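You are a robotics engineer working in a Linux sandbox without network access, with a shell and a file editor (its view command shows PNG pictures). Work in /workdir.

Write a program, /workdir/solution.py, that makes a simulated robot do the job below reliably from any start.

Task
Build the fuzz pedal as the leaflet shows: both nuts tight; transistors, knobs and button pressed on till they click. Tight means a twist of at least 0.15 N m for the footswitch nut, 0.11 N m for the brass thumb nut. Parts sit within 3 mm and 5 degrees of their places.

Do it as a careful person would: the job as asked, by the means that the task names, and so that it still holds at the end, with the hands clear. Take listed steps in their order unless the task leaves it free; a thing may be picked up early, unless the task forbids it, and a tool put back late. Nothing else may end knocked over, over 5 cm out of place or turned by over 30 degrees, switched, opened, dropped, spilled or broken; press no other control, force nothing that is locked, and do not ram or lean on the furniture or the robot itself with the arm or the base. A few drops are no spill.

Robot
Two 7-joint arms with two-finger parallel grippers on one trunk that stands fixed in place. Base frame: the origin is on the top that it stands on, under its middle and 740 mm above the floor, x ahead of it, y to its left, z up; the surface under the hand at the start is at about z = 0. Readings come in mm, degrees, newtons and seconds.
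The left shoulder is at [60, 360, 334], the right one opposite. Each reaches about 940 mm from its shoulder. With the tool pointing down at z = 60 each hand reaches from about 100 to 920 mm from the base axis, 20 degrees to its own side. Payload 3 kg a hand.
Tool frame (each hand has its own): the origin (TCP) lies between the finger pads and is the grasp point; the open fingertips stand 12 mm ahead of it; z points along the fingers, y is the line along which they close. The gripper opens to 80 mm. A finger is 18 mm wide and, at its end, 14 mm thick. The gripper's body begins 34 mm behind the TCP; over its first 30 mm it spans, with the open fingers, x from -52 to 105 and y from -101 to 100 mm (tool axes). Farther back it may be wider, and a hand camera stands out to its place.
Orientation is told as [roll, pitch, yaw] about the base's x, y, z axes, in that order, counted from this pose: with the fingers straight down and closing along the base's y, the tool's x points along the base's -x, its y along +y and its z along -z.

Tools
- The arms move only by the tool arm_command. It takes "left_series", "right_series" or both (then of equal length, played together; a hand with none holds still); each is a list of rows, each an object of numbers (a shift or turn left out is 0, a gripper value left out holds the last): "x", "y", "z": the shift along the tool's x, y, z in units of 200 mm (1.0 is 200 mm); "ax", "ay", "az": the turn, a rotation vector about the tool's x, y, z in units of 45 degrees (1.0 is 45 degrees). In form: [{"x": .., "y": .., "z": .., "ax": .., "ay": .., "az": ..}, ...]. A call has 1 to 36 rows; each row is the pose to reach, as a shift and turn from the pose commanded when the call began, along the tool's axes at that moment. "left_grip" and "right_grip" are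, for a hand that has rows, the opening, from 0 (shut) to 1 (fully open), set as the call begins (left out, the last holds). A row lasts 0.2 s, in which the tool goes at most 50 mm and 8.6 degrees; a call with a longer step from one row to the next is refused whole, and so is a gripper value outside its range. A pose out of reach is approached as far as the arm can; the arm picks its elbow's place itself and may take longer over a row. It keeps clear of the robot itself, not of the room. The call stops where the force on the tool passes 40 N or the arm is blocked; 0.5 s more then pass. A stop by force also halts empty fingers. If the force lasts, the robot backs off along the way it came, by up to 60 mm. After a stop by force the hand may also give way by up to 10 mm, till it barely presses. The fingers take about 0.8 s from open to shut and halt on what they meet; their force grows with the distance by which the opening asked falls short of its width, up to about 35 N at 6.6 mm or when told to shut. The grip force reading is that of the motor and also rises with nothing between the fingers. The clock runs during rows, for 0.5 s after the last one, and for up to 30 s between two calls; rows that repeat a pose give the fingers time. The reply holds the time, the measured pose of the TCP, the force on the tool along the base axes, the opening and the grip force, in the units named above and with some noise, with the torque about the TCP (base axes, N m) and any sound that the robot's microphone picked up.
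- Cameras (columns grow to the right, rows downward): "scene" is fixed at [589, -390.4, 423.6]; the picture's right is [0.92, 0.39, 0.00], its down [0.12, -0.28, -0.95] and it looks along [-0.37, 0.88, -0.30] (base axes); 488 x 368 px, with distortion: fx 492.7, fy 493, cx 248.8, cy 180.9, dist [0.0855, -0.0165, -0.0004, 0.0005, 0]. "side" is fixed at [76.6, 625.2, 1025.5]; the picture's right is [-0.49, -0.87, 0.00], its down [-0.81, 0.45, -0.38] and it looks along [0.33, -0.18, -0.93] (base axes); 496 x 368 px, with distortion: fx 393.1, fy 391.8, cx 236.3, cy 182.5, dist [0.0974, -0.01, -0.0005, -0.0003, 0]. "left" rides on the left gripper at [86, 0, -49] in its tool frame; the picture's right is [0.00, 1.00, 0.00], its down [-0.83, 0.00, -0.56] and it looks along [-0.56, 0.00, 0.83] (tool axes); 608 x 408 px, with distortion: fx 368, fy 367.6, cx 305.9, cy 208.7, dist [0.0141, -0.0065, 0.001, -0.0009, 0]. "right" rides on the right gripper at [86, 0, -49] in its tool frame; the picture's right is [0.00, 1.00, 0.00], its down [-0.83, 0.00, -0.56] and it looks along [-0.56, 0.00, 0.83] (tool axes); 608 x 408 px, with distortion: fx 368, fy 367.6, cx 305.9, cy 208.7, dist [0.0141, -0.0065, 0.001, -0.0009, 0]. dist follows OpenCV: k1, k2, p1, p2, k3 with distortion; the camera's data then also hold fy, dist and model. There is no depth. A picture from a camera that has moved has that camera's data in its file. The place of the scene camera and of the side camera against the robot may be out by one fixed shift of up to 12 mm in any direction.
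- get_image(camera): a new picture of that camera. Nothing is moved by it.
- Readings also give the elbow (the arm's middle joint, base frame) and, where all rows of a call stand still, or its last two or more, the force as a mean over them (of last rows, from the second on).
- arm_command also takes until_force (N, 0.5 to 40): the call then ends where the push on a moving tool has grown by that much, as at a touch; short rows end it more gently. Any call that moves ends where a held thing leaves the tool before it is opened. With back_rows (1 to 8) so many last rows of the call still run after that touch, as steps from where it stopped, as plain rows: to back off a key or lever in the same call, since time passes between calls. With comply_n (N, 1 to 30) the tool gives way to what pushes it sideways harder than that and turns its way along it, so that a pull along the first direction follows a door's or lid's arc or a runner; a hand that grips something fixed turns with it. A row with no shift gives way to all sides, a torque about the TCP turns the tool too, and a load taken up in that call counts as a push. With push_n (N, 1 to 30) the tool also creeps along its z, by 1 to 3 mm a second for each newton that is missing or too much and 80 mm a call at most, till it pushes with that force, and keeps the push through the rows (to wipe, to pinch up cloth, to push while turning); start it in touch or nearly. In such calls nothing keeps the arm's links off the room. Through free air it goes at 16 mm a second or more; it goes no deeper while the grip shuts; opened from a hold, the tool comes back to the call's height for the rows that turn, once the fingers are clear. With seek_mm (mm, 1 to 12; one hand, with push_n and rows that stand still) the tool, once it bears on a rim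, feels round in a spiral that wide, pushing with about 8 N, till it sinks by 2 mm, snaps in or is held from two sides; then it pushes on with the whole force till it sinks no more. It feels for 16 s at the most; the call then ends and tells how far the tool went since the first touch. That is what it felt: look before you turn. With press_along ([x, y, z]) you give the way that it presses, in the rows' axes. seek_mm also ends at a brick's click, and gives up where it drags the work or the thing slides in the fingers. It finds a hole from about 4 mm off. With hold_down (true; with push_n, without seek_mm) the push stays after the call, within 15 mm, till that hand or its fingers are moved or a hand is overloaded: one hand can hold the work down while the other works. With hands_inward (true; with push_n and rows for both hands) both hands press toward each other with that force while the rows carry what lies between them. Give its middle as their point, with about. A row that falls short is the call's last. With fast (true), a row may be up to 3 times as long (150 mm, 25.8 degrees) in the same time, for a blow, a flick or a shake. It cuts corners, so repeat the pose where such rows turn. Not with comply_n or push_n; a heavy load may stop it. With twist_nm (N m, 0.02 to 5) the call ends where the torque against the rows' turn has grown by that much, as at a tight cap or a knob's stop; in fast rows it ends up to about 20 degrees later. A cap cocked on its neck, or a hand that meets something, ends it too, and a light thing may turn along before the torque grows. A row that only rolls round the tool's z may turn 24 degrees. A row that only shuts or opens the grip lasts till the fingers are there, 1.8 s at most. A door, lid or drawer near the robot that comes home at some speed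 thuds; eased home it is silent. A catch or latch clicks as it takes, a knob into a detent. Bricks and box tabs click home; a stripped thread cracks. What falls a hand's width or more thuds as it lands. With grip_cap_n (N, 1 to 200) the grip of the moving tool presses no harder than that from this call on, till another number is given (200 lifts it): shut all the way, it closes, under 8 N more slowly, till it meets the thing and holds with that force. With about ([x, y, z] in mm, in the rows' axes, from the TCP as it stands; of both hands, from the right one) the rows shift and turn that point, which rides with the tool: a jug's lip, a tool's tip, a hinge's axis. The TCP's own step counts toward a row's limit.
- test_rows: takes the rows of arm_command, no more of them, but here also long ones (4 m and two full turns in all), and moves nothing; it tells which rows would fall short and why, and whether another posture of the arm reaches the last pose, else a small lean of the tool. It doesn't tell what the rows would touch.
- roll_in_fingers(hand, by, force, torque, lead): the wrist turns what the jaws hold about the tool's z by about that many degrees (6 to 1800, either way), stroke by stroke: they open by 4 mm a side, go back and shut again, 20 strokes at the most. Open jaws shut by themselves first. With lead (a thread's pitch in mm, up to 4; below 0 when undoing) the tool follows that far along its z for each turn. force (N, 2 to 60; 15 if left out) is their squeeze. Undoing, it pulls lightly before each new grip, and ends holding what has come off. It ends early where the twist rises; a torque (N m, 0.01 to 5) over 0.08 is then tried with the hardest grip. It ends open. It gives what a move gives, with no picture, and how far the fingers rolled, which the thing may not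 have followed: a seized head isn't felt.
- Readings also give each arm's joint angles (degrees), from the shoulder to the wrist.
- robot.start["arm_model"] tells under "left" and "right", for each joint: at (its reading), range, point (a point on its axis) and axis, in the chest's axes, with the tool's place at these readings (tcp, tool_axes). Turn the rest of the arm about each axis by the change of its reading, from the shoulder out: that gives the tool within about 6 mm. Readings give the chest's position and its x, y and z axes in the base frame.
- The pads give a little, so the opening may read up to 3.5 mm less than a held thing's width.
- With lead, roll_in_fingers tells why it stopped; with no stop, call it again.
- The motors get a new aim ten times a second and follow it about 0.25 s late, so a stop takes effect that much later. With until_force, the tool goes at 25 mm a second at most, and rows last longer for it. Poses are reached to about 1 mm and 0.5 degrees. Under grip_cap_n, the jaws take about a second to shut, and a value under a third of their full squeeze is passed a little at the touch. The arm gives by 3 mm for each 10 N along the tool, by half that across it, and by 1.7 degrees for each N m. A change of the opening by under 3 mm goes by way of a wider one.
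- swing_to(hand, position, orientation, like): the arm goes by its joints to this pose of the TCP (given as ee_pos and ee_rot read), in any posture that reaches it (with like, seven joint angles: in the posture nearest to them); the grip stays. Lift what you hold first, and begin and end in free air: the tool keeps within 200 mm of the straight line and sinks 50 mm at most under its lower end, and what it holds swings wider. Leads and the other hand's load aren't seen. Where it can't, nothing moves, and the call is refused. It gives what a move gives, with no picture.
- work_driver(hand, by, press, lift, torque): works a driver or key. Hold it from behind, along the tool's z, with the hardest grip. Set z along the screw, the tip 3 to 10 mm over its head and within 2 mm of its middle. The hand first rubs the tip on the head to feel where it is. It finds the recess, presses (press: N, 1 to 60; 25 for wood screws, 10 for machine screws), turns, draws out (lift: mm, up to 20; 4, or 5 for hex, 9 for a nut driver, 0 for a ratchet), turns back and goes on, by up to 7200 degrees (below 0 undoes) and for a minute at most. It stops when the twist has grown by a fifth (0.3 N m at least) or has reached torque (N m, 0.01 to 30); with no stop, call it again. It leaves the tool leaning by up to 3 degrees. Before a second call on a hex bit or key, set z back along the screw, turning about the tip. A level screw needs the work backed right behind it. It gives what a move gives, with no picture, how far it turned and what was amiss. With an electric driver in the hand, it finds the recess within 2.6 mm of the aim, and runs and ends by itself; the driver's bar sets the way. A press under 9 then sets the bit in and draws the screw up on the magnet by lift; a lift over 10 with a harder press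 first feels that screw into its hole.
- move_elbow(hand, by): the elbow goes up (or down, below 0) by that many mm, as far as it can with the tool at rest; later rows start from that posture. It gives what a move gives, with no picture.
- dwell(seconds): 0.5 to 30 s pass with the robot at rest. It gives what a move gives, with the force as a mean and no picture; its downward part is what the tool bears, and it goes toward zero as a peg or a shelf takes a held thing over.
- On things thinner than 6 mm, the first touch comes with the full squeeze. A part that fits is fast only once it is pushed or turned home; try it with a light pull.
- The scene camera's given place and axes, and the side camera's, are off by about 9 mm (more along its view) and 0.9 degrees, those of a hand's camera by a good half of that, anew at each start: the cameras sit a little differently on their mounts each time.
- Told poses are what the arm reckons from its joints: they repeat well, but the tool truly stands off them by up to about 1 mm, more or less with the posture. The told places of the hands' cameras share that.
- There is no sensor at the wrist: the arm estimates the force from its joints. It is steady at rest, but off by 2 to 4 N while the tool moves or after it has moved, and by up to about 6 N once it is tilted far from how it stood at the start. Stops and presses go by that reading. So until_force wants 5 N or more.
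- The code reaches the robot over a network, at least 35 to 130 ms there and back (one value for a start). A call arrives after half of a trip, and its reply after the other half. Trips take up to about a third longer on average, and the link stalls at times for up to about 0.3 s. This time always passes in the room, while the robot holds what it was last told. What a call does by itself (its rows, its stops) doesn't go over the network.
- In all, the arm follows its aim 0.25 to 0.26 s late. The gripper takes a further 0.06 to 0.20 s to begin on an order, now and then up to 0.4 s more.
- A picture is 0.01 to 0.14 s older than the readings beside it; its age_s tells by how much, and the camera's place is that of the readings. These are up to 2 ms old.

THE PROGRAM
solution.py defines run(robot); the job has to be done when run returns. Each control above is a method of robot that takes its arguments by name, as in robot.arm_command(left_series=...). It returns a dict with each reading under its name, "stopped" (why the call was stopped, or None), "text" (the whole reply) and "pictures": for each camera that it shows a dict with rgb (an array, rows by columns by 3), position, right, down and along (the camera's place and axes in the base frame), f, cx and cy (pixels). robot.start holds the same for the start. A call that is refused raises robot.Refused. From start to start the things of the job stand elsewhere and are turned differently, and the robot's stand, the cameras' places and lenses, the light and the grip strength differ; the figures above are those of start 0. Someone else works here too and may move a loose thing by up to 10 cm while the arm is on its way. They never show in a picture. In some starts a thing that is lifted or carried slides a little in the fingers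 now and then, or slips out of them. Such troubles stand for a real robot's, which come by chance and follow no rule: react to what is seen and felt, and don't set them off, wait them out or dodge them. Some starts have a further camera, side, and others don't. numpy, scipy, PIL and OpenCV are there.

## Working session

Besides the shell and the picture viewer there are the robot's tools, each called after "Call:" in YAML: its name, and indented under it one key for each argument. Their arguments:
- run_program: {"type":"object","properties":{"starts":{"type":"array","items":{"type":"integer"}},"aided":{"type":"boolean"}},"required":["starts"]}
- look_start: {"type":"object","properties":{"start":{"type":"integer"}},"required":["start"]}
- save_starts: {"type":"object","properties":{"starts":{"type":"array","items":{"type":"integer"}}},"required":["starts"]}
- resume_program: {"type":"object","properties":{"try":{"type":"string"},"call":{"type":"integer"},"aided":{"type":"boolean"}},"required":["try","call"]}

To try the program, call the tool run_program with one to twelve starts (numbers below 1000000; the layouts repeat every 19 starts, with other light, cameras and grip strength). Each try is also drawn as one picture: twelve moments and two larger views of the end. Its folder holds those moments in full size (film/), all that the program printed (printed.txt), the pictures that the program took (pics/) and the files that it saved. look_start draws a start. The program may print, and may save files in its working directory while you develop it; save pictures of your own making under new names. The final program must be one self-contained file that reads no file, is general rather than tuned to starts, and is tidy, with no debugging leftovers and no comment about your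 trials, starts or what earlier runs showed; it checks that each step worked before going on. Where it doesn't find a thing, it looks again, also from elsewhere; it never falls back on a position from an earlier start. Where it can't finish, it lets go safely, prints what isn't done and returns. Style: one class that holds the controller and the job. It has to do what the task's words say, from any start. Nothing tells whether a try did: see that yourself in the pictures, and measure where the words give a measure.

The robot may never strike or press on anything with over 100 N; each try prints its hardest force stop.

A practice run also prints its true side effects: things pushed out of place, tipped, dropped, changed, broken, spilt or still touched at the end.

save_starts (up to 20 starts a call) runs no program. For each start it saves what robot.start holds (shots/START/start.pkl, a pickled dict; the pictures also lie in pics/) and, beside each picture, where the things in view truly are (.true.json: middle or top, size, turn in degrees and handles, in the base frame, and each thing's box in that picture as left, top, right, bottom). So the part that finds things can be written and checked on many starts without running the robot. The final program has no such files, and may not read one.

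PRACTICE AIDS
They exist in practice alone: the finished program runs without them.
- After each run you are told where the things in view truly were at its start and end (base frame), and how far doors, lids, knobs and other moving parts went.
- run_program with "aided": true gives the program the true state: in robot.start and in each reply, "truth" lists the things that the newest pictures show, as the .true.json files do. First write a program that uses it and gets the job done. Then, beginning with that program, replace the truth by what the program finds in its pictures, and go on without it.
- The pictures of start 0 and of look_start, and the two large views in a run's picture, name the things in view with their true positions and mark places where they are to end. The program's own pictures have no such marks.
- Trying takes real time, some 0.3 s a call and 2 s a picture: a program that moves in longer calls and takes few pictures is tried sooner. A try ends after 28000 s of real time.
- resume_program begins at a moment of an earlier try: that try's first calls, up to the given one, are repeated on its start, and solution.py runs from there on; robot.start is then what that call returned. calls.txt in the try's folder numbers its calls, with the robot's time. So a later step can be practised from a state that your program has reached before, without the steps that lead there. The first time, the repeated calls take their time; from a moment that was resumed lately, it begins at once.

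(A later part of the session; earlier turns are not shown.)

```bash
cd /workdir && cat final/40_find.py
```

```text
    # ---------------------------------------------------------------- what is known

    def known(self, but=None):
        """The things whose places are known and that are in no hand."""
        return [thing for thing in self.things if thing.pose is not None and thing is not but
                and not among(thing, [arm.load for arm in self.arms])]

    def loose(self):
        return [thing for thing in self.known() if thing.kind in HOLDS and thing.seat is None]

    def built(self):
        return [thing for thing in self.known() if thing.seat is not None]

    def strangers(self):
        return [thing for thing in self.things if thing.kind not in HOLDS]

    def host(self, step):
        return next(thing for thing in self.things if thing.kind == step.host)

    def missing(self):
        """The parts to look for: the lost loose ones, and the topmost large one of a lost pedal."""
        lost = [thing for thing in self.things if thing.pose is None and thing.kind in HOLDS]
        built = [thing for kind in LARGE for thing in lost if thing.kind == kind and thing.seat is not None]
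        return built[:1] + [thing for thing in lost if thing.seat is None]

    def put(self, thing, pose):
        """Note a thing's place, and that of all that is built together with it."""
        thing.pose = pose
        if thing.seat is not None:
            for other in self.things:
                if other.seat is not None:
                    other.pose = pose @ inverse(thing.seat) @ other.seat

    def lose(self, thing, near=None):
        """Forget where a thing is, with all that is built together with it."""
        near = thing.pose[:3, 3] if near is None else near
        for other in self.things:
            if other is thing or (other.seat is not None and thing.seat is not None):
                other.pose, other.near, other.misfits, other.views = None, near, 0, []

    # ---------------------------------------------------------------- finding the room

    def step_between(self, views, one, other, measure, full):
        """For each row of points, how much of it shows a step in a measure of colour from one side to the other."""
        total = 0
        for view in views:
            (first, seen), (second, seen_too) = self.colours(view, one), self.colours(view, other)
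            total += (np.clip((measure(second) - measure(first)) / full, -1, 1) * seen * seen_too).mean(-1)
        return total

    def find_wall(self, views):
        """Find the line where the grey table ends before the blue wall."""
        def blueness(rgb):
            return (rgb[..., 2] - rgb[..., 0]) / (rgb.sum(-1) + 30)

        ends = np.arange(480.0, 1100, 1.5)
        edge = np.stack(np.broadcast_arrays(np.arange(150.0, 620, 10), ends[:, None], 0), -1)
        steps = sum(self.step_between(views, edge - (0, gap, 0), edge + (0, gap, 0), blueness, 0.08)
                    for gap in (2.5, 8, 30))
        self.wall = ends[steps.argmax()] + WALL_GAP

    def find_leaflet(self, views):
        """Find the bright leaflet that leans on the table: first anywhere ahead, then finely."""
        def brightness(rgb):
            return np.log(rgb.sum(-1) + 20)

        def border(inset):
            slope, half = np.array([np.sin(LEAFLET_LEAN), 0, np.cos(LEAFLET_LEAN)]), LEAFLET_HALF_WIDTH - inset
            return np.array([slope * inset + (0, across, 0) for across in np.linspace(-200, 200, 30)]
                            + [slope * up + (0, side * half, 0) for side in BOTH for up in np.linspace(10, 280, 15)])

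        best = (530, self.wall - 420, 0)
        for spans, pitches, inset in (((120, 200, 6), (8, 8, 3), 7), ((12, 16, 3), (2, 2, 1), 3)):
            axes = [np.arange(middle - span, middle + span + 0.1, pitch)
                    for middle, span, pitch in zip(best, spans, pitches)]
            places = np.stack(np.meshgrid(*axes), -1).reshape(-1, 3)
            poses = np.array([frame(yaw=yaw) for yaw in axes[2]])[np.searchsorted(axes[2], places[:, 2])]
            poses[:, :2, 3] = places[:, :2]
            steps = self.step_between(views, carry(poses, border(-inset)), carry(poses, border(inset)), brightness, 0.3)
            best = places[steps.argmax()]
        self.leaflet = frame(best[0] - 3, best[1], 0, best[2])

    def look_round(self):
        """Raise the hands over all that stands on the table, then take pictures of the wall and the leaflet."""
        left, views = self.arms[0], []
        for arm in self.arms:
            self.move(arm, frame(z=max(0, 400 - arm.pose[2, 3])) @ arm.aim)
            if arm.pose[0, 3] > 560:
                self.move(arm, frame(560 - arm.pose[0, 3]) @ arm.aim)
        self.wall = max(self.wall, left.pose[1, 3] + 115)
        for yaw in (0, 90):
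            poses = [frame(x, y, z, yaw + turn) @ DOWN for x in (330, 380) for y in (250, 300) for z in (400, 440)
                     for turn in (-10, 0, 10)]
            if self.go(left, poses) is not None:
                views.append(self.look(left))
        if not views:
            raise RuntimeError('the hand could not look round')
        return views

    # ---------------------------------------------------------------- finding the parts

    def table_spots(self, middle=None, radius=np.inf):
        """Spots of the table where parts may lie; one lost near a given point may also lie beside the guitar."""
        width = WORK_WIDTH if middle is None else WORK_WIDTH + 110
        spots = np.array([(x, y, 8.0) for x in np.arange(20, self.leaflet[0, 3] + 80, 25)
                          for y in np.arange(self.wall - 30, self.wall - width, -25)])
        near = True if middle is None else length(spots[:, :2] - middle[:2]) < radius
        return spots[(self.room_gap(spots) > 8) & near]

    @staticmethod
    def aimed(arm, target, spot, yaw, lean):
        """The tool pose, so turned and leant, from which the target lies at a spot of the camera's frame."""
        pose = frame(yaw=yaw) @ DOWN @ frame(pitch=lean)
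        return frame(*(target - carry(pose @ arm.camera, np.array(spot, float)))) @ pose

    def outlooks(self, arm, spots, turn):
        """Postures from which to look at the spots, each with the spots that it shows and from which side."""
        cells, view = np.unique(np.round(spots[:, :2] / 120), axis=0) * 120, self.blank(arm)
        poses = [self.aimed(arm, np.r_[cell, 0], (0, -45, 310), yaw + turn, lean)
                 for cell in cells for yaw in range(0, 360, 45) for lean in (8, 26)]
        for cost, number, posture in self.options(arm, poses, margin=25):
            view.tool = poses[number]
            eye = self.camera(view)[:3, 3]
            seen = self.framed(view, self.project(view, spots) * (1, 1.2), 22) & (length(spots - eye) < 1.5 * eye[2])
            seen[seen] = self.open_to(eye, spots[seen])
            sides = (eye - spots) / length(eye - spots)[:, None]
            yield SimpleNamespace(arm=arm, posture=posture, cost=cost, seen=seen, sides=sides)

    def survey(self, spots, turn=0):
        """Take pictures till nearly all of the spots have been seen from two sides."""
        def gain(choice):
            known = np.zeros(len(spots))
            for old in taken:
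                known += old.seen * np.clip(length(old.sides - choice.sides) / 0.5, 0.2, 0.55)
            worth = (choice.seen * np.where(known == 0, 2, known < 0.6)).sum()
            effort = 4 + 0.5 * choice.cost + length(choice.posture - choice.arm.q) + 2 * self.idle(choice.arm)
            return worth / effort if worth > 7 else 0

        choices, taken, views = [choice for arm in self.arms for choice in self.outlooks(arm, spots, turn)], [], []
        while len(views) < 16 and any(gains := [gain(choice) for choice in choices]):
            best = choices.pop(int(np.argmax(gains)))
            if self.travel(best.arm, best.posture):
                taken.append(best)
                views.append(self.look(best.arm))
        return views

    def ways_to_rest(self, thing, spots):
        """How a thing may rest near the spots: on which points, in which attitude, and what colours it then shows.

        A small part that was once lost may also lie on its side or on top of a large one.
        """
        kind, level = thing.kind, np.eye(4)
        table, paint = spots * (1, 1, 0), PAINT[kind]
        if thing.seat is not None and any(other.seat is not None for other in self.things if other is not self.base):
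            ways = [(table + (0, 0, thing.seat[2, 3]), level, paint)]
        else:
            ways = [(table, level, paint + PAINT_ALONE[kind])]
        if thing.near is not None and kind not in LARGE:
            tops = [self.top_of(other) for other in self.known()
                    if other.kind in LARGE and length(other.pose[:3, 3] - spots).min() < 60]
            ways += [(points, level, paint) for points in tops]
            if kind in BLIND_HOLES:
                ways.append((table, resting(kind, -1), paint + PAINT_ALONE[kind][:1]))
            if kind != 'battery':
                rest, colour = resting(kind, 0), paint[0][0]
                long, wide, middle = -2 * rest[0, 3], 2 * rest[2, 3], rest[2, 3]
                paint = [(colour, rim(0, 0, 3, middle)), (colour, box(0, 0, long - 4, wide - 5, middle, middle))]
                ways += [(table, rest, paint + [('not ' + colour, box(0, 0, long + 14, wide + 14, middle, middle))])]
                ways += [(points, rest, paint) for points in tops]
        return [SimpleNamespace(kind=kind, points=points, rest=rest, paint=paint) for points, rest, paint in ways]

    @staticmethod
    def top_of(thing):
        _, _, _, a, b, _, top = SHAPES[thing.kind][0]
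        points = [(x, y, top) for x in np.arange(12 - a, a, 20) for y in np.arange(12 - b, b, 20)]
        return carry(thing.pose, np.array(points))

    def painted(self, view, way, poses, least=0.0):
        """How well the picture has the colours of a thing that rests in some way at each of the poses."""
        scores, grounds = np.ones(len(poses)), poses @ inverse(way.rest)
        for colour, patch in way.paint:
            points, live = self.edges([patch], max(patch[3] / 4, 4))[:, :3], scores > least
            scores[live] *= 0.1 + 0.9 * self.tinted(view, colour, carry(grounds[live], points)).mean(-1)
        return scores

    def proposals(self, view, way):
        """The poses at which the picture looks most like a thing that rests in some way, with their scores."""
        colour, (_, x, y, radius, _, z, _) = way.paint[0]
        angular, spots = way.kind in SYMMETRY, way.points + (0, 0, 8)
        turns = range(0, 360 // len(SYMMETRY[way.kind]), 6) if angular else (0,)
        turns = turns if attitude(way.rest) else range(0, 180, 15)
        steps = np.arange(-12, 12.1, 4 if angular else 2)
        shown = self.in_sight(view, spots) & self.open_to(self.camera(view)[:3, 3], spots)
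        points = (way.points[shown, None] + [(u, v, 0) for u in steps for v in steps]).reshape(-1, 3)
        for u, v in ((radius, 0), (0, radius)):
            sure = self.tinted(view, colour, points[:, None] + [(u, v, z), (-u, -v, z)])
            points = points[sure.max(1, initial=0) > 0.55]
        points = points[::len(points) * len(turns) // 30000 + 1]
        poses = np.tile([frame(yaw=turn) @ frame(-x, -y) @ way.rest for turn in turns], (len(points), 1, 1))
        poses[:, :3, 3] += np.repeat(points, len(turns), 0)
        scores, found = self.painted(view, way, poses, 0.2), []
        while len(found) < (3 if angular else 6) and scores.max(initial=0) > 0.2:
            best = poses[scores.argmax()]
            found.append((scores.max(), best))
            scores[length(poses[:, :3, 3] - best[:3, 3]) < 16] = 0
        return found

    def judge(self, way, pose, views):
        """Fit a thing near the pose in each view that shows it; gives it with a score (0 to 1) for its likeness."""
        thing, results, label = SimpleNamespace(kind=way.kind, pose=pose, score=0.0), [], 0.0
        middle = carry(pose, np.array([[0, 0, 8.0]]))
        for view in views:
            along, eye = self.camera(view)[:3, 2:].T
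            if not (self.framed(view, self.project(view, middle), 14) & self.in_sight(view, middle + (0, 0, 4))
                    & self.open_to(eye, middle))[0]:
                continue
            thing.pose, rough = pose, not view.arm.calibrated
            self.search(view, thing, 6 + 12 * rough, depths=DEPTH_ERRORS if rough and thing.kind in LARGE else (0,))
            spread = self.sliding(thing, 3, 8 * rough, 3)
            share, count = self.fit([thing], [view], spread, reaches=(3 + 3 * rough, 2, 1.5))
            paint = self.painted(view, way, thing.pose[None])[0]
            grounded = frame(*along * (pose[2, 3] - thing.pose[2, 3]) / along[2]) @ thing.pose
            results.append((share * np.sqrt(paint), (count + 1) / length(eye - middle[0]) ** 2, grounded))
            if thing.kind == 'battery':
                reds = self.colours(view, carry(thing.pose, np.array([LABEL, LABEL * (-1, -1, 1)])))[0][..., 0].sum(1)
                label += share * (reds[0] - reds[1]) / (reds.sum() + 1)
        if results:
            scores, weights, poses = map(np.array, zip(*results))
            best, votes = poses[np.argmax(scores ** 3 * weights)], weights * scores + 1e-12
            thing.pose = best @ frame(yaw=180 * (label < 0))
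            thing.score = np.average(scores, weights=votes) * len(scores) / (len(scores) + 0.3)
            if all(view.arm.calibrated for view in views):
                thing.score /= 1 + (np.average(length(poses[:, :2, 3] - best[:2, 3]), weights=votes) / 7) ** 2
        return thing

    def overlaps(self, thing):
        """Whether a known thing at the same level takes up the place of this one."""
        def ground(one):
            return one.pose @ inverse(resting(one.kind, attitude(one.pose)))

        for other in self.known(thing):
            level = 1 if thing.kind in LARGE or other.kind in LARGE else 5
            for one, two in ((thing, other), (other, thing)):
                form, _, _, a, b, _, _ = SHAPES[one.kind][0]
                x, y, z = np.abs((inverse(ground(one)) @ ground(two))[:3, 3])
                if z < level and (solid(x - a, y - b) if form == 'box' else np.hypot(x, y) - a) < 4:
                    return True
        return False

    def sightings(self, thing, views, spots):
        """The things like this one that the views may show near the spots or, if it was lost, in the next seat."""
        found = []
        for way in self.ways_to_rest(thing, spots):
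            proposals = sorted((each for view in views for each in self.proposals(view, way)), key=lambda p: -p[0])
            grounds, most = [], 10 if len(way.points) > 30 and attitude(way.rest) else 4
            for _, pose in proposals:
                ground, scale = pose @ inverse(way.rest), (1, 1, 1, 0, 0, 0.5 * abs(pose[2, 2]))
                if (len(grounds) < most and not self.overlaps(model(way.kind, pose))
                        and all(length(offset(ground, old) * scale) > 9 for old in grounds)):
                    grounds.append(ground)
            turns = (0,) if attitude(way.rest) else range(0, 360, 30)
            found += [self.judge(way, each @ frame(yaw=turn) @ way.rest, views) for each in grounds for turn in turns]
        step = self.todo[0]
        if thing.near is not None and thing.kind == step.kind and self.host(step).pose is not None:
            way = SimpleNamespace(kind=thing.kind, rest=np.eye(4), paint=PAINT[thing.kind])
            seat = self.host(step).pose @ step.seat
            found += [self.judge(way, seat @ frame(z=rise), views) for rise in SEAT_RISES[step.way]]
        return found

    def orient_pedal(self, cover, views):
        """Turn a closed pedal end for end if all that is built into it fits the views better that way."""
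        def agreement(pose):
            self.put(cover, pose)
            return sum(self.match(view, part, part.pose)[0] for view in views for part in self.built())

        self.put(cover, max((cover.pose, cover.pose @ frame(yaw=180)), key=agreement))

    def detect(self, things, views, spots):
        """Give a pose to those of the things that the views show near the spots, the large ones first."""
        for kinds in (LARGE, ('battery', 'footswitch'), PAINT.keys() - SYMMETRY.keys()):
            wanted = {thing.kind: thing for thing in things if thing.kind in kinds and thing.pose is None}
            sightings = [each for thing in wanted.values() for each in self.sightings(thing, views, spots)]
            for sighting in sorted(sightings, key=lambda each: -each.score):
                thing = next((thing for thing in things if thing.kind == sighting.kind and thing.pose is None), None)
                if thing and sighting.score > 0.4 and not self.overlaps(sighting):
                    self.put(thing, sighting.pose)
                    if thing.kind == 'cover' and thing.seat is not None:
                        self.orient_pedal(thing, views)

    def find_all(self):
        """Look the whole table over, and calibrate the cameras on a large part."""
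        far = self.look_round()
        self.find_wall(far)
        self.find_leaflet(far)
        spots = self.table_spots()
        close = self.survey(spots)
        self.detect([thing for thing in self.things if thing.kind in LARGE], close, spots)
        for arm in sorted(self.arms, key=self.idle):
            if any(view.arm is arm for view in close):
                self.calibrate(arm, close)
        self.find_wall(far + close)
        self.find_leaflet(far + close)
        for thing in self.things:
            thing.pose = None
        self.detect(self.things, close, spots)

    def forget_moved(self, views, spots):
        """Forget the places of guitar parts near the spots that a falling part has knocked away from there."""
        for thing in self.strangers():
            if thing.pose is not None and length(thing.pose[:3, 3] - spots).min() < 25:
                pose, thing.pose = thing.pose, None
                if not 0 < self.judge(self.ways_to_rest(thing, spots)[0], pose, views).score < 0.12:
                    thing.pose = pose

    def find_missing(self):
        """Look for lost parts: round where they were, all over the table, and at last as if no part were known.

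        A nut that is lost on its thread may have turned the pedal, which is then looked for as well.
        """
        kind = self.todo[0].kind
        if kind in TIGHT and self.base.pose is not None and any(thing.kind == kind for thing in self.missing()):
            self.lose(self.base)
        for radius, turn, afresh in ((135, 0, False), (np.inf, 15, False), (np.inf, 30, True)):
            if not self.missing():
                return
            for thing in self.things:
                if afresh and thing.kind in HOLDS and thing.pose is not None:
                    self.lose(thing)
            spots = np.unique(np.vstack([self.table_spots(thing.near, radius) for thing in self.missing()]), axis=0)
            views = self.survey(spots, turn)
            self.forget_moved(views, spots)
            self.detect(self.missing() + self.strangers(), views, spots)
        if self.missing():
            raise RuntimeError(f'the {self.missing()[0].kind} is nowhere to be seen')

    # ---------------------------------------------------------------- measuring

    def calibration_poses(self, arm, thing, wanted):
        """Three tool poses for each of the wanted views of a thing."""
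        middle = carry(thing.pose, np.array([0, 0, 25.0 if thing.kind in LARGE else 10.0]))
        return [self.aimed(arm, middle, spot, yaw + turn, lean) for yaw, lean, spot in wanted for turn in (-25, 0, 25)]

    def align(self, things, views):
        """Fit each thing in each view by itself, then shift the camera till the views agree; False if they do not."""
        arm, camera, known, guides = views[0].arm, views[0].arm.camera, [thing.pose for thing in things], {}
        for number, thing in enumerate(things):
            for view in (view for view in views if len(self.outline(view, thing)[0]) > 120):
                self.search(view, thing, 28, (-4, 0, 4), DEPTH_ERRORS)
                share, count = self.fit([thing], [view], (8, 8, 8, 0.7, 0.7, 3), reaches=(10, 6, 4, 2.5, 1.5))
                if share > 0.65 and count > 120:
                    guides[number, id(view)] = inverse(view.tool @ camera) @ thing.pose
                thing.pose = known[number]
        tools = {id(view): view.tool for view in views}
        sides = [[tools[key][:3, 1] for each, key in guides if each == number] for number in range(len(things))]
        if not any(len(each) >= 4 and length(np.mean(each, 0)) < 0.85 for each in sides):
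            return False
        self.fit(things, views, (20, 20, 0, 0, 0, 5), (8, 8, 8, 1, 1, 1), (160, 60, 20, 12), guides)
        errors = [length(offset(things[number].pose, tools[key] @ arm.camera @ guide)[:3])
                  for (number, key), guide in guides.items()]
        if np.median(errors) < 3:
            return True
        arm.camera = camera
        for thing, pose in zip(things, known):
            thing.pose = pose
        return False

    def calibrate(self, arm, earlier=()):
        """Find how the camera sits on the hand, from earlier views and from new ones all round a large part."""
        def merit(thing):
            options = self.options(arm, self.calibration_poses(arm, thing, CALIBRATION_VIEWS))
            return len({each[1] // 3 for each in options}) + 2 * (thing.kind == 'cover') + 2 * (thing.kind in LARGE)

        things = [thing for thing in self.known() if thing.kind in SYMMETRY]
        views = [view for view in earlier if view.arm is arm]
        for target in sorted(things, key=merit, reverse=True)[:3]:
            wanted = list(CALIBRATION_VIEWS)
            while wanted and (number := self.go(arm, self.calibration_poses(arm, target, wanted))) is not None:
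                wanted.pop(number // 3)
                views.append(self.look(arm))
            if views and self.align(things, views):
                arm.calibrated, arm.misses = True, 0
                return

    @staticmethod
    def guesses(thing):
        """The poses in which a thing may rest; a round one that was lost may be tipped otherwise than it seemed."""
        if thing.near is None or thing.misfits or len(thing.views) > 3 or thing.kind in SYMMETRY:
            return [thing.pose]
        up = attitude(thing.pose)
        ground = thing.pose @ inverse(resting(thing.kind, up))
        return ([ground @ resting(thing.kind, end) for end in (BOTH if thing.kind in BLIND_HOLES else [up or 1])]
                + [ground @ frame(yaw=turn) @ resting(thing.kind, 0) for turn in range(-90, 90, 30)])

    def locate(self, thing, views, radius=0.0):
        """Measure a thing in close views, of which the last counts most; a setback if it is not within the radius."""
        if thing.seat is not None:
            thing.pose = frame(z=thing.seat[2, 3] - thing.pose[2, 3]) @ thing.pose
        arm, fits = views[-1].arm, []
        for pose, reach in [(thing.pose, 0.0)] + [(pose, radius) for pose in self.guesses(thing) if radius]:
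            thing.pose = pose
            if reach:
                self.search(views[-1], thing, reach)
            share, count = self.fit([thing], views, self.sliding(thing, 3, 0.5, 3), reaches=(5, 3, 2, 1.5, 1.5))
            merit = (share - 0.3) * count * (0.3 + self.hue(views[-1], thing))
            fits.append((merit, share if count >= 20 else 0.0, thing.pose))
        _, share, thing.pose = max(fits, key=lambda each: each[0])
        if len(views) > 1 and len(self.outline(views[-1], thing)[0]) >= 40:
            share, _ = self.fit([thing], views[-1:], self.sliding(thing, 1.5, 0.1, 1), reaches=(6, 4, 2.5, 1.5, 1.5))
        if share < 0.38:
            arm.misses += 1
            self.lose(thing)
            raise RuntimeError(f'the {thing.kind} is not where it was')
        if len(views) > 1:
            arm.misses = 0
        self.put(thing, thing.pose)

    def swivel(self, view, thing, axis):
        """Measure a thing again that may have turned about an upright axis; gives the share of its edges found."""
        turns = np.arange(-45, 46, 1.5)
        poses = [turned(thing.pose, axis, turn) for turn in turns]
        merits = [self.match(view, thing, pose, tolerance=1)[0] for pose in poses] - np.abs(turns) / 500
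        thing.pose = poses[merits.argmax()]
        return self.fit([thing], [view], self.sliding(thing, 2, 0, 3), reaches=(5, 3, 2, 1.5, 1.5))[0]

    def vantage(self, arm, posture, thing):
        """Of the postures beside this one, the one from which the thing shows best, with no load hanging over it."""
        tool, view = self.links(arm, posture)[0, 7], self.blank(arm)
        shifts = np.array([(-back, aside, 0) for back in (0, 35, 70, 105, -60) for aside in (0, -55, 55, -110, 110)])
        poses = np.array([frame(*carry(frame(yaw=heading(tool)), shift)) @ tool for shift in shifts])
        postures, reached = self.follow(arm, np.tile(posture, (len(poses), 1)), poses)
        usable = reached & (np.abs(postures - posture).max(1) < 0.6) & (self.arm_gap(arm, postures) > 15)
        merits = usable * (1 - length(shifts * (1, 1.5, 0) + (35, 0, 0)) / 400)
        outskirts = np.add(SHAPES[thing.kind][0][3:5], 12)
        for number in np.flatnonzero(merits):
            view.tool = poses[number]
            over = arm.load and (np.abs((inverse(thing.pose) @ view.tool)[:2, 3]) < outskirts).all()
            merits[number] *= len(self.outline(view, thing, step=3)[0]) * (0.6 if over else 1)
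        return postures[merits.argmax()] if merits.any() else posture

    def check_grip(self, arm, view):
        """A setback if the held part has slid or turned in the fingers, so that it is put down and taken afresh."""
        thing, known = arm.load, view.tool @ arm.load.grip
        thing.pose, fits, may_swivel = known, [], thing.kind == 'board'
        before, _ = self.fit([thing], [view], (0.3, 0.3, 0.3, 0, 0, 0), reaches=(2, 1.5))
        slides = np.array([(x, 0, z) for x in np.arange(-3, 3.1, 0.5) for z in np.arange(-1, 10, 0.5)])
        shifts, pinch = slides @ view.tool[:3, :3].T, np.abs(thing.grip[1, :3])
        for turn in (0, -3, 3) if may_swivel else (0,):
            for tilt in (0, -4, 4) if thing.kind in SYMMETRY else (0,):
                pose = view.tool @ frame(yaw=turn, pitch=tilt) @ thing.grip
                merits = self.match(view, thing, pose, shifts) - length(slides * (0.03, 0, 0.01))
                thing.pose = frame(*shifts[merits.argmax()]) @ pose
                share, count = self.fit([thing], [view], np.r_[0.6 - 0.4 * pinch, 3 * pinch + (0, 0, 2 * may_swivel)])
                fits.append((share - 0.01 * abs(tilt) if count > 20 else 0.0, thing.pose))
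        share, thing.pose = max(fits, key=lambda each: each[0])
        points, pixels, normals = self.outline(view, thing)
        moved = length(carry(thing.pose, points) - carry(known, points)).max(initial=0)
        shown = np.abs(((pixels - self.project(view, carry(known, points))) * normals).sum(1)).max(initial=0)
        if share > max(before + 0.15, 0.4) and moved > 2.2 and shown > 5 and self.whim < 3:
            thing.slide = moved
            raise RuntimeError(f'the {thing.kind} has slid in the fingers')
```

```bash
cd /workdir && cat final/50_handle.py
```

```text
    # ---------------------------------------------------------------- planning grips

    @cache
    def grips(self, kind, fetching=False, up=1):
        """The ways to hold a part in some attitude: the tool's pose in its frame, its width there, and a cost.

        For merely fetching the part, there are also spare holds and leaning ones.
        """
        holds, leans = HOLDS[kind], LEANS[:1]
        if fetching:
            holds, leans = holds + SPARE_HOLDS.get(kind, []), LEANS
        rest, highest, found = resting(kind, up), SHAPES[kind][0][6] - 3.5, []
        if not up:
            sides = [(0, holds[0][3], 0), STEM if kind == 'footswitch' else (0, -2 * rest[0, 3], 90)]
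            highest = rest[2, 3] - 3
            holds = [(x, 0, tips, width, (turn + skew, turn + skew + 180))
                     for skew in SKEWS for tips in (1.5, highest) for x, width, turn in sides]
        for number, (x, y, tips, width, turns) in enumerate(holds):
            for lean, ahead in leans:
                tool = frame(ahead * np.sign(lean)) @ DOWN @ frame(pitch=lean)
                corner = carry(tool, np.array([(9, 0, 12), (-9, 0, 12)]))[:, 2].min()
                height = max(tips - corner, 2.5 - carry(tool, HAND_CORNERS)[:, 2].min())
                cost = (abs(lean) + abs(x)) / 20 + ahead + 0.3 * number
                if height + corner <= max(tips, highest) + 0.5:
                    found += [SimpleNamespace(pose=inverse(rest) @ frame(x, y, height, turn) @ tool, width=width,
                                              cost=cost, tumbled=None) for turn in turns]
        part = model(kind, frame(y=self.wall) @ rest)
        return [grip for grip in found if self.hand_gap([part.pose @ grip.pose], grip.width + 10, [part])[0] > 0.5]

    def tumbling_grips(self, kind, up):
        """The ways to hold a part so as to tip it from its head to its side, or from there to its foot.

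        Each comes with the grip that it counts as once the part is tipped.
        """
        rest, width, found = resting(kind, 0), HOLDS[kind][0][3], []
        radius, half = rest[2, 3], -rest[0, 3]
        for leans in TUMBLES:
            tools = np.array([DOWN @ frame(pitch=lean) for lean in leans])
            heights = np.maximum(1.2 - carry(tools, self.hand_corners(0))[..., 2].min(1), (radius, half + 2))
            ahead, along = np.linalg.solve(tools[:, 2, [0, 2]], heights - (radius, half + 3))
            low, high = tools @ frame(ahead, 0, along)
            poses = [inverse(rest) @ frame(z=radius, yaw=180 * (leans[0] < 0)) @ low, frame(z=half + 3) @ high]
            before, after = poses if up == 0 else resting(kind, -1) @ poses[::-1]
            tumbled = SimpleNamespace(pose=after, width=width, cost=0)
            found.append(SimpleNamespace(pose=before, width=width, cost=0, tumbled=tumbled))
        return found

    def holds(self, kind, places, grips, play, things):
        """The ways, clear of the things, to hold a part at one of the places with one of the grips."""
        places = np.array([place @ frame(yaw=turn) for place in places
                           for turn in (SYMMETRY.get(kind, ANY_TURN) if attitude(place) else (0,))])
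        found = []
        for grip in grips:
            tools = places @ grip.pose
            rises = (0, 10, 25) if tools[:, 2, 2].max() > -0.99 else (0,)
            gaps = np.min([self.hand_gap(above(tools, rise), grip.width + play, things) for rise in rises], 0)
            found += [SimpleNamespace(grip=grip, place=place, tool=tool, cost=grip.cost + 6 / (gap + 1))
                      for place, tool, gap in zip(places, tools, gaps) if gap > 0.7]
        return found

    def stances(self, arm, holds, start=None, margin=5.0):
        """The holds that the arm can take, each with the posture over it, cheapest first."""
        options = self.options(arm, [hold.tool for hold in holds], HOVER, margin, start)
        return by_cost(SimpleNamespace(grip=holds[i].grip, place=holds[i].place, tool=holds[i].tool, arm=arm,
                                       posture=posture, cost=holds[i].cost + cost) for cost, i, posture in options)

    def takes(self, thing, things, grips=None, margin=5.0):
        """The stances in which either arm can take the thing from among the things, cheapest first."""
        grips = grips or self.grips(thing.kind, True, attitude(thing.pose))
        holds = self.holds(thing.kind, [thing.pose], grips, 10, things)
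        found = [take for arm in self.arms for take in self.stances(arm, holds, margin=margin - 2 * self.whim)]
        for take in found:
            take.cost += 1.5 * self.idle(take.arm) + 3 * (not take.arm.calibrated)
        return by_cost(found)

    def placings(self, arm, places):
        """The stances in which the arm can put its load at one of the places."""
        grip = SimpleNamespace(pose=inverse(arm.load.grip), width=arm.gap, cost=0)
        return self.stances(arm, self.holds(arm.load.kind, places, [grip], 5, self.known()), arm.q)

    def plan(self, thing, places, fetching=False, start=None):
        """The cheapest way to take the thing, where it is or at another start, and to put it at one of the places."""
        if not places:
            return None
        kind, origin, others = thing.kind, thing.pose if start is None else start, self.known(thing)
        up, best, seen = attitude(origin), None, set()
        grips = self.grips(kind, fetching, up) if attitude(places[0]) == up else self.tumbling_grips(kind, up)
        for take in self.takes(model(kind, origin), others, grips, 5 if fetching else 12):
            if (take.arm.name, id(take.grip)) in seen or (best and best.cost < take.cost + take.grip.cost + 1):
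                continue
            seen.add((take.arm.name, id(take.grip)))
            holds = self.holds(kind, places, [take.grip.tumbled or take.grip], 5, others)
            puts = self.stances(take.arm, holds, take.posture)
            if puts and (not best or take.cost + puts[0].cost < best.cost):
                best = SimpleNamespace(cost=take.cost + puts[0].cost, thing=thing, take=take, put=puts[0])
        return best

    # ---------------------------------------------------------------- picking and putting down

    def come_to(self, thing, stance):
        """Look at the thing from close by and lower the open fingers beside it."""
        arm, grip, opening = stance.arm, stance.grip.pose, stance.grip.width + 10
        if not arm.calibrated or arm.misses > 2:
            self.calibrate(arm)
        self.put(thing, stance.place)
        self.reach(arm, self.vantage(arm, stance.posture, thing))
        thing.views.append(self.look(arm))
        self.locate(thing, thing.views, 12)
        if length(offset(stance.place, thing.pose)[3:]) > 30:
            raise RuntimeError(f'the {thing.kind} does not rest as it seemed')
        views, thing.views = thing.views[-1:], []
        if self.hand_gap([thing.pose @ grip], opening, self.known(thing))[0] < 0.2:
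            raise RuntimeError(f'there is no room for this grip on the {thing.kind}')
        clear = carry(thing.pose, self.cloud(thing.kind))[:, 2].max() + 20 - (thing.pose @ grip)[2, 3]
        self.move(arm, above(thing.pose @ grip, HOVER), above(thing.pose @ grip, clear), opening=opening)
        self.locate(thing, views + [self.look(arm)])
        self.move(arm, above(thing.pose @ grip, clear - 2), thing.pose @ grip, until_force=10)
        if length(offset(thing.pose @ grip, arm.pose)[:3]) > 2.5:
            arm.refused.append(stance.posture)
            stance.grip.cost += 2
            raise RuntimeError(f'the fingers met something on the way to the {thing.kind}')

    def pick(self, plan):
        """Take the thing, see how it sits in the fingers and lift it."""
        thing, arm, grip = plan.thing, plan.take.arm, plan.take.grip
        self.come_to(thing, plan.take)
        self.set_fingers(arm, 0)
        if not grip.width - 3.5 < arm.gap < grip.width + 1.5:
            self.set_fingers(arm, grip.width + 10)
            self.lose(thing)
            raise RuntimeError(f'the fingers did not close on the {thing.kind}')
        thing.grip, thing.width, arm.load = inverse(arm.pose) @ thing.pose, arm.gap, thing
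        thing.origin, thing.returns, thing.slide = thing.pose, 0, 0.0
        squeezed = np.r_[1.5 * np.abs(thing.grip[1, :3]), 0, 0, 0]
        self.fit([thing], [self.look(arm)], self.sliding(thing, 0.1, 1, 2) + squeezed)
        thing.grip = inverse(arm.pose) @ thing.pose
        if grip.tumbled:
            thing.grip, thing.origin = inverse(grip.tumbled.pose), plan.put.place
        self.lift(arm)

    def release(self, arm):
        thing, arm.load = arm.load, None
        self.put(thing, arm.pose @ thing.grip)
        self.set_fingers(arm, arm.gap + 5)
        self.lift(arm)

    def set_down(self, arm, places):
        """Put the load on the table, at the handiest of the places where nothing is in its way."""
        thing, visited = arm.load, []
        for stance in self.placings(arm, places):
            if len(visited) == 3 or any(length(stance.place[:3, 3] - old) < 10 for old in visited):
                continue
            visited.append(stance.place[:3, 3])
            if not self.travel(arm, stance.posture):
                continue
            thing.pose, by_a_pin = arm.pose @ thing.grip, thing.kind in LARGE and arm.gap < 10
            if by_a_pin and self.swivel(self.look(arm), thing, arm.pose[:3, 3]) > 0.5:
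                thing.grip = inverse(arm.pose) @ thing.pose
            home = stance.place @ inverse(thing.grip)
            self.move(arm, above(home, HOVER), above(home, 14 + thing.slide))
            self.move(arm, frame(z=4) @ home, frame(z=-5) @ home, step=2.5, until_force=7)
            if arm.pose[2, 3] - home[2, 3] < 7 + thing.slide:
                self.release(arm)
                self.put(thing, stance.place)
                return
            self.move(arm, above(home, HOVER))
        raise RuntimeError(f'the {thing.kind} could not be put down')

    def shift(self, plan):
        self.pick(plan)
        self.set_down(plan.take.arm, [plan.put.place])

    # ---------------------------------------------------------------- making room

    def free_places(self, thing, near, apart=0.0, yaw=0.0, things=None):
        """Handy places with room for the thing and the fingers; first those so far from a point, and so turned."""
        def cells(points):
            return (points[..., :2] / 3 + 150).astype(np.int32)

        floor = np.ones((500, 500), np.uint8)
        for other in things or self.known(thing) + self.reserved:
            cv2.fillConvexPoly(floor, cv2.convexHull(cells(carry(other.pose, self.cloud(other.kind, 8)))), 0)
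        floor = 3 * cv2.distanceTransform(floor, cv2.DIST_L2, 5)
        spots = np.array([(x, y) for x in range(170, 470, 15) for y in np.arange(self.wall - 640, self.wall - 110, 15)])
        turns = range(-180, 180, 30) if len(SYMMETRY.get(thing.kind, ())) == 1 else (0,)
        places = np.tile([frame(yaw=yaw + turn) for turn in turns], (len(spots), 1, 1))
        places[:, :2, 3] = np.repeat(spots, len(turns), 0)
        a, b = SHAPES[thing.kind][0][3:5]
        sole = [(x, y, 0) for x in np.linspace(-a, a, int(a / 6) + 2) for y in np.linspace(-b, b, int(b / 6) + 2)]
        columns, rows = np.moveaxis(cells(carry(places, np.array(sole))), -1, 0)
        room = floor[rows, columns].min(1)
        cramped = (130 - self.room_gap(carry(places, np.array([(-a, 0, 90), (a, 0, 90)]))).min(1)).clip(0)
        merit = np.minimum(room, 40) - 0.5 * cramped - 0.1 * np.abs(length(places[:, :2, 3] - near[:2]) - apart)
        merit = np.where(room > 14, merit - 0.05 * np.abs(np.tile(turns, len(spots))), -np.inf)
        ends = carry(places, np.array([(a, 0, 0)]))[:, 0]
        while np.isfinite(merit.max()):
            yield places[merit.argmax()]
            merit[length(ends - ends[merit.argmax()]) < 50] = -np.inf

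    def resting_places(self, thing, near, up):
        """Some free places near a point, for a part in some attitude."""
        return [place @ frame(yaw=turn) @ resting(thing.kind, up) for place in islice(self.free_places(thing, near), 12)
                for turn in ((0,) if up else range(0, 360, 45))]

    def apart(self, one, other):
        """How far apart two things are, seen from above."""
        one, other = (carry(thing.pose, self.cloud(thing.kind, 8))[:, :2] for thing in (one, other))
        return length(one[:, None] - other).min()

    def blockers(self, thing, spared):
        """The loose neighbours that keep the hand from the thing, each with the stance that its going would free."""
        loose = [other for other in self.loose() if not among(other, spared)]
        staying = [other for other in self.known(thing) if not among(other, loose)]
        if not self.takes(thing, staying):
            return []
        for other in sorted(loose, key=lambda other: -self.apart(thing, other)):
            if self.takes(thing, staying + [other]):
                staying.append(other)
        take = self.takes(thing, staying)[0]
        return [(other, take) for other in loose if not among(other, staying)]

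    def relocate(self, thing, find_places, spared=()):
        """Move a thing to one of the first places found, after what is in the hand's way; False if there is no way."""
        spared = [*spared, thing]
        for _ in range(4):
            if self.takes(thing, self.known(thing)):
                places = iter(find_places())
                while some := list(islice(places, 3)):
                    if plan := self.plan(thing, some, True):
                        self.shift(plan)
                        return True
                return False
            freed = any(self.set_aside(other, thing.pose, 280, spared, take)
                        for other, take in self.blockers(thing, spared))
            if not (freed or (thing.kind == 'cover' and self.rake(thing, spared))):
                break
        return False

    def set_aside(self, thing, pose, apart, spared=(), take=None):
        """Move a thing to a free place about so far from a pose, and clear of a stance; False if there is no way."""
        def clear(place):
            return not take or self.hand_gap([above(take.tool, rise) for rise in (0, 10, 25)], take.grip.width + 10,
                                             [model(thing.kind, place)]).min() > 3

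        return self.relocate(thing, lambda: filter(clear, self.free_places(thing, pose[:3, 3], apart)), spared)

    def rakes(self, cover, things):
        """The stances with the fingers behind a long side of the cover, from which it can be drawn into reach."""
        _, _, _, _, half, _, top = SHAPES['cover'][0]
        sides = [side for side in BOTH if self.takes(model('cover', cover.pose @ frame(0, -side * RAKE)), things)]
        grips = [SimpleNamespace(pose=frame(along, side * (half + 11.5), top + 3, 90 * side) @ DOWN @ frame(pitch=lean),
                                 pull=-side * RAKE, width=64, cost=abs(along) / 10 - lean / 10)
                 for side in sides for along in (0, -15, 15, -30, 30) for lean in (0, -18, -30, -35, -40)]
        holds = self.holds('cover', [cover.pose], grips, 10, things + [cover])
        return by_cost(stance for arm in self.arms for stance in self.stances(arm, holds))

    def rake(self, cover, spared):
        """Draw the cover away from what keeps the hand from gripping it; False if there is no way."""
        def in_the_way(thing):
            return (min(self.apart(thing, each) for each in lane) < 15
                    or self.hand_gap(places @ grip.pose, grip.width + 10, [thing]).min() < 3)

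        stances = self.rakes(cover, [other for other in self.known(cover) if not among(other, self.loose())])
        if not stances:
            return False
        arm, grip, reserved = stances[0].arm, stances[0].grip, self.reserved
        places = np.array([cover.pose @ frame(0, grip.pull * share) for share in np.linspace(0, 1.2, 7)])
        lane = [model('cover', place) for place in places]
        self.reserved = reserved + lane
        cleared = all(self.set_aside(other, places[-1], 280, spared)
                      for other in self.loose() if other is not cover and in_the_way(other))
        self.reserved = reserved
        if cleared:
            self.come_to(cover, stances[0])
            cover.pose = cover.pose @ frame(0, grip.pull)
            self.move(arm, cover.pose @ grip.pose, step=5, until_force=15)
            self.move(arm, frame(z=TRAVEL_FLOOR - 30) @ arm.aim)
        return cleared

    def drag(self, thing):
        """Slide the pedal over the table, away from a part to which it bars the way; False if there is no way."""
        def shifted(part, shift):
            return model(part.kind, frame(*shift) @ part.pose)

        def frees(shift):
            lane = [shifted(self.base, share) for share in np.linspace(0, shift, int(length(shift) / 8))]
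            return (all(self.apart(other, each) > min(6, self.apart(other, self.base) - 1)
                        for other in self.loose() + fixed for each in lane)
                    and self.room_gap(carry(lane[-1].pose, self.cloud('base', 8))).min() > 10
                    and self.takes(thing, fixed + [shifted(part, shift) for part in built])
                    and self.effort(lane[-1].pose) < 12)

        built, fixed = self.built(), [other for other in self.strangers() if other.pose is not None]
        if self.takes(thing, fixed + built) or not self.takes(thing, fixed):
            return False
        handle = next(part for kind in LARGE for part in built if part.kind == kind)
        shifts = [carry(frame(yaw=turn), np.array([far, 0, 0])) for far in (50, 90, 130) for turn in range(0, 360, 30)]
        for shift in filter(frees, shifts):
            if plan := self.plan(handle, [shifted(handle, shift).pose], True):
                arm, grip = plan.take.arm, plan.take.grip
                self.come_to(handle, plan.take)
                self.set_fingers(arm, 0)
                self.move(arm, frame(*shift[:2], 1) @ arm.aim, step=5, until_force=25)
                self.put(handle, arm.pose @ inverse(grip.pose))
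                self.set_fingers(arm, grip.width + 8)
                self.lift(arm)
                return True
        return False

    def tumble(self, thing):
        """Tip a part a quarter turn towards standing; it is first moved if the leaning hand has too little room."""
        def way(start):
            plan = self.plan(thing, self.resting_places(thing, start[:3, 3], up + 1)[:24 if up else 4], start=start)
            return plan if plan and plan.cost < 9 + 4 * self.whim else None

        def roomy_places():
            return filter(way, self.resting_places(thing, thing.pose[:3, 3], up))

        up = attitude(thing.pose)
        if not way(thing.pose) and not self.relocate(thing, roomy_places):
            self.drag(thing)
        plan = way(thing.pose)
        if not plan:
            raise RuntimeError(f'there is no room to turn the {thing.kind} over')
        self.shift(plan)

    def set_right(self, thing):
        """Stand a dropped part up; if it has twice failed to fit, it is taken to stand on its head."""
        if thing.near is not None and thing.misfits > 1 and attitude(thing.pose) > 0:
            if thing.pose[2, 3] > 5:
                self.set_aside(thing, thing.pose, 120)
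            thing.pose, thing.misfits = thing.pose @ resting(thing.kind, -1), 0
        while attitude(thing.pose) < 1:
            self.tumble(thing)

    def effort(self, place):
        """The cost of the hardest step on a base at this place."""
        if not self.fittings:
            built = [model('base', np.eye(4))]
            for step in STEPS:
                seat = next(thing.pose for thing in built if thing.kind == step.host) @ step.seat
                holds = self.holds(step.kind, [seat], self.grips(step.kind), 5, built)
                self.fittings.append(np.array([hold.tool for hold in holds]))
                built.append(model(step.kind, seat))
        hardest = 0.0
        for step, tools in zip(STEPS, self.fittings):
            easiest, wanted = 99.0, 10 if step.way == 'screw' else 1
            for arm in self.arms[::-1]:
                if easiest > max(hardest, 4) and hardest < 99:
                    options = self.options(arm, place @ tools, HOVER, 15)
                    easiest = min(easiest, options[wanted - 1][0]) if len(options) >= wanted else easiest
            hardest = max(hardest, easiest)
        return hardest

    def lay_out(self):
        """Give the bare base a place where the arms can work on it and the pedal will be in no part's way."""
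        def pedal(place):
            return [model('cover', place @ frame(z=z)) for z in (0, 22)]

        def hindered(things):
            return [thing for thing, ways in zip(loose, takes) if ways and not any(
                self.hand_gap([take.tool], take.grip.width + 10, things)[0] > 2 for take in ways)]

        def trouble(place):
            trapped = sum(among(thing, stuck) for thing in hindered([model('base', place)]))
            moves = 2 * len(hindered(pedal(place))) + 2.5 * (place is not base.pose)
            return max(self.effort(place), 4) + moves + 30 * trapped

        base, loose, self.reserved = self.base, self.loose(), []
        takes = [self.takes(thing, [other for other in self.known(base) if not among(other, loose)]) for thing in loose]
        stuck, places = hindered([base]), [base.pose]
        if trouble(base.pose) > 6.5:
            large = [thing for thing in self.known(base) if thing.kind in LARGE or thing.kind not in HOLDS]
            for things in (self.known(base), large):
                free = islice(self.free_places(base, base.pose[:3, 3], 0, heading(base.pose), things), 80)
                places += islice((place for place in free if self.effort(place) < 12), 6)
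        for place in sorted(places, key=trouble)[:6]:
            self.reserved, staying = pedal(place), place is base.pose
            under = [] if staying else [thing for thing in loose if self.apart(thing, self.reserved[0]) < 12]
            blocking = hindered(self.reserved) + under
            movers = [thing for thing in loose if among(thing, blocking) and not among(thing, stuck)]
            if all(self.set_aside(thing, place, 200) for thing in movers) and (
                    staying or self.relocate(base, lambda: [place])):
                for thing in stuck:
                    self.set_aside(thing, place, 200)
                break
        self.reserved = []

    def gather(self):
        """Bring parts out of tight corners, to which the pedal could bar the way if it turns along with a nut."""
        for thing in self.loose():
            if not self.takes(thing, self.known(thing), self.grips(thing.kind)):
                self.set_aside(thing, self.base.pose, 190)
```

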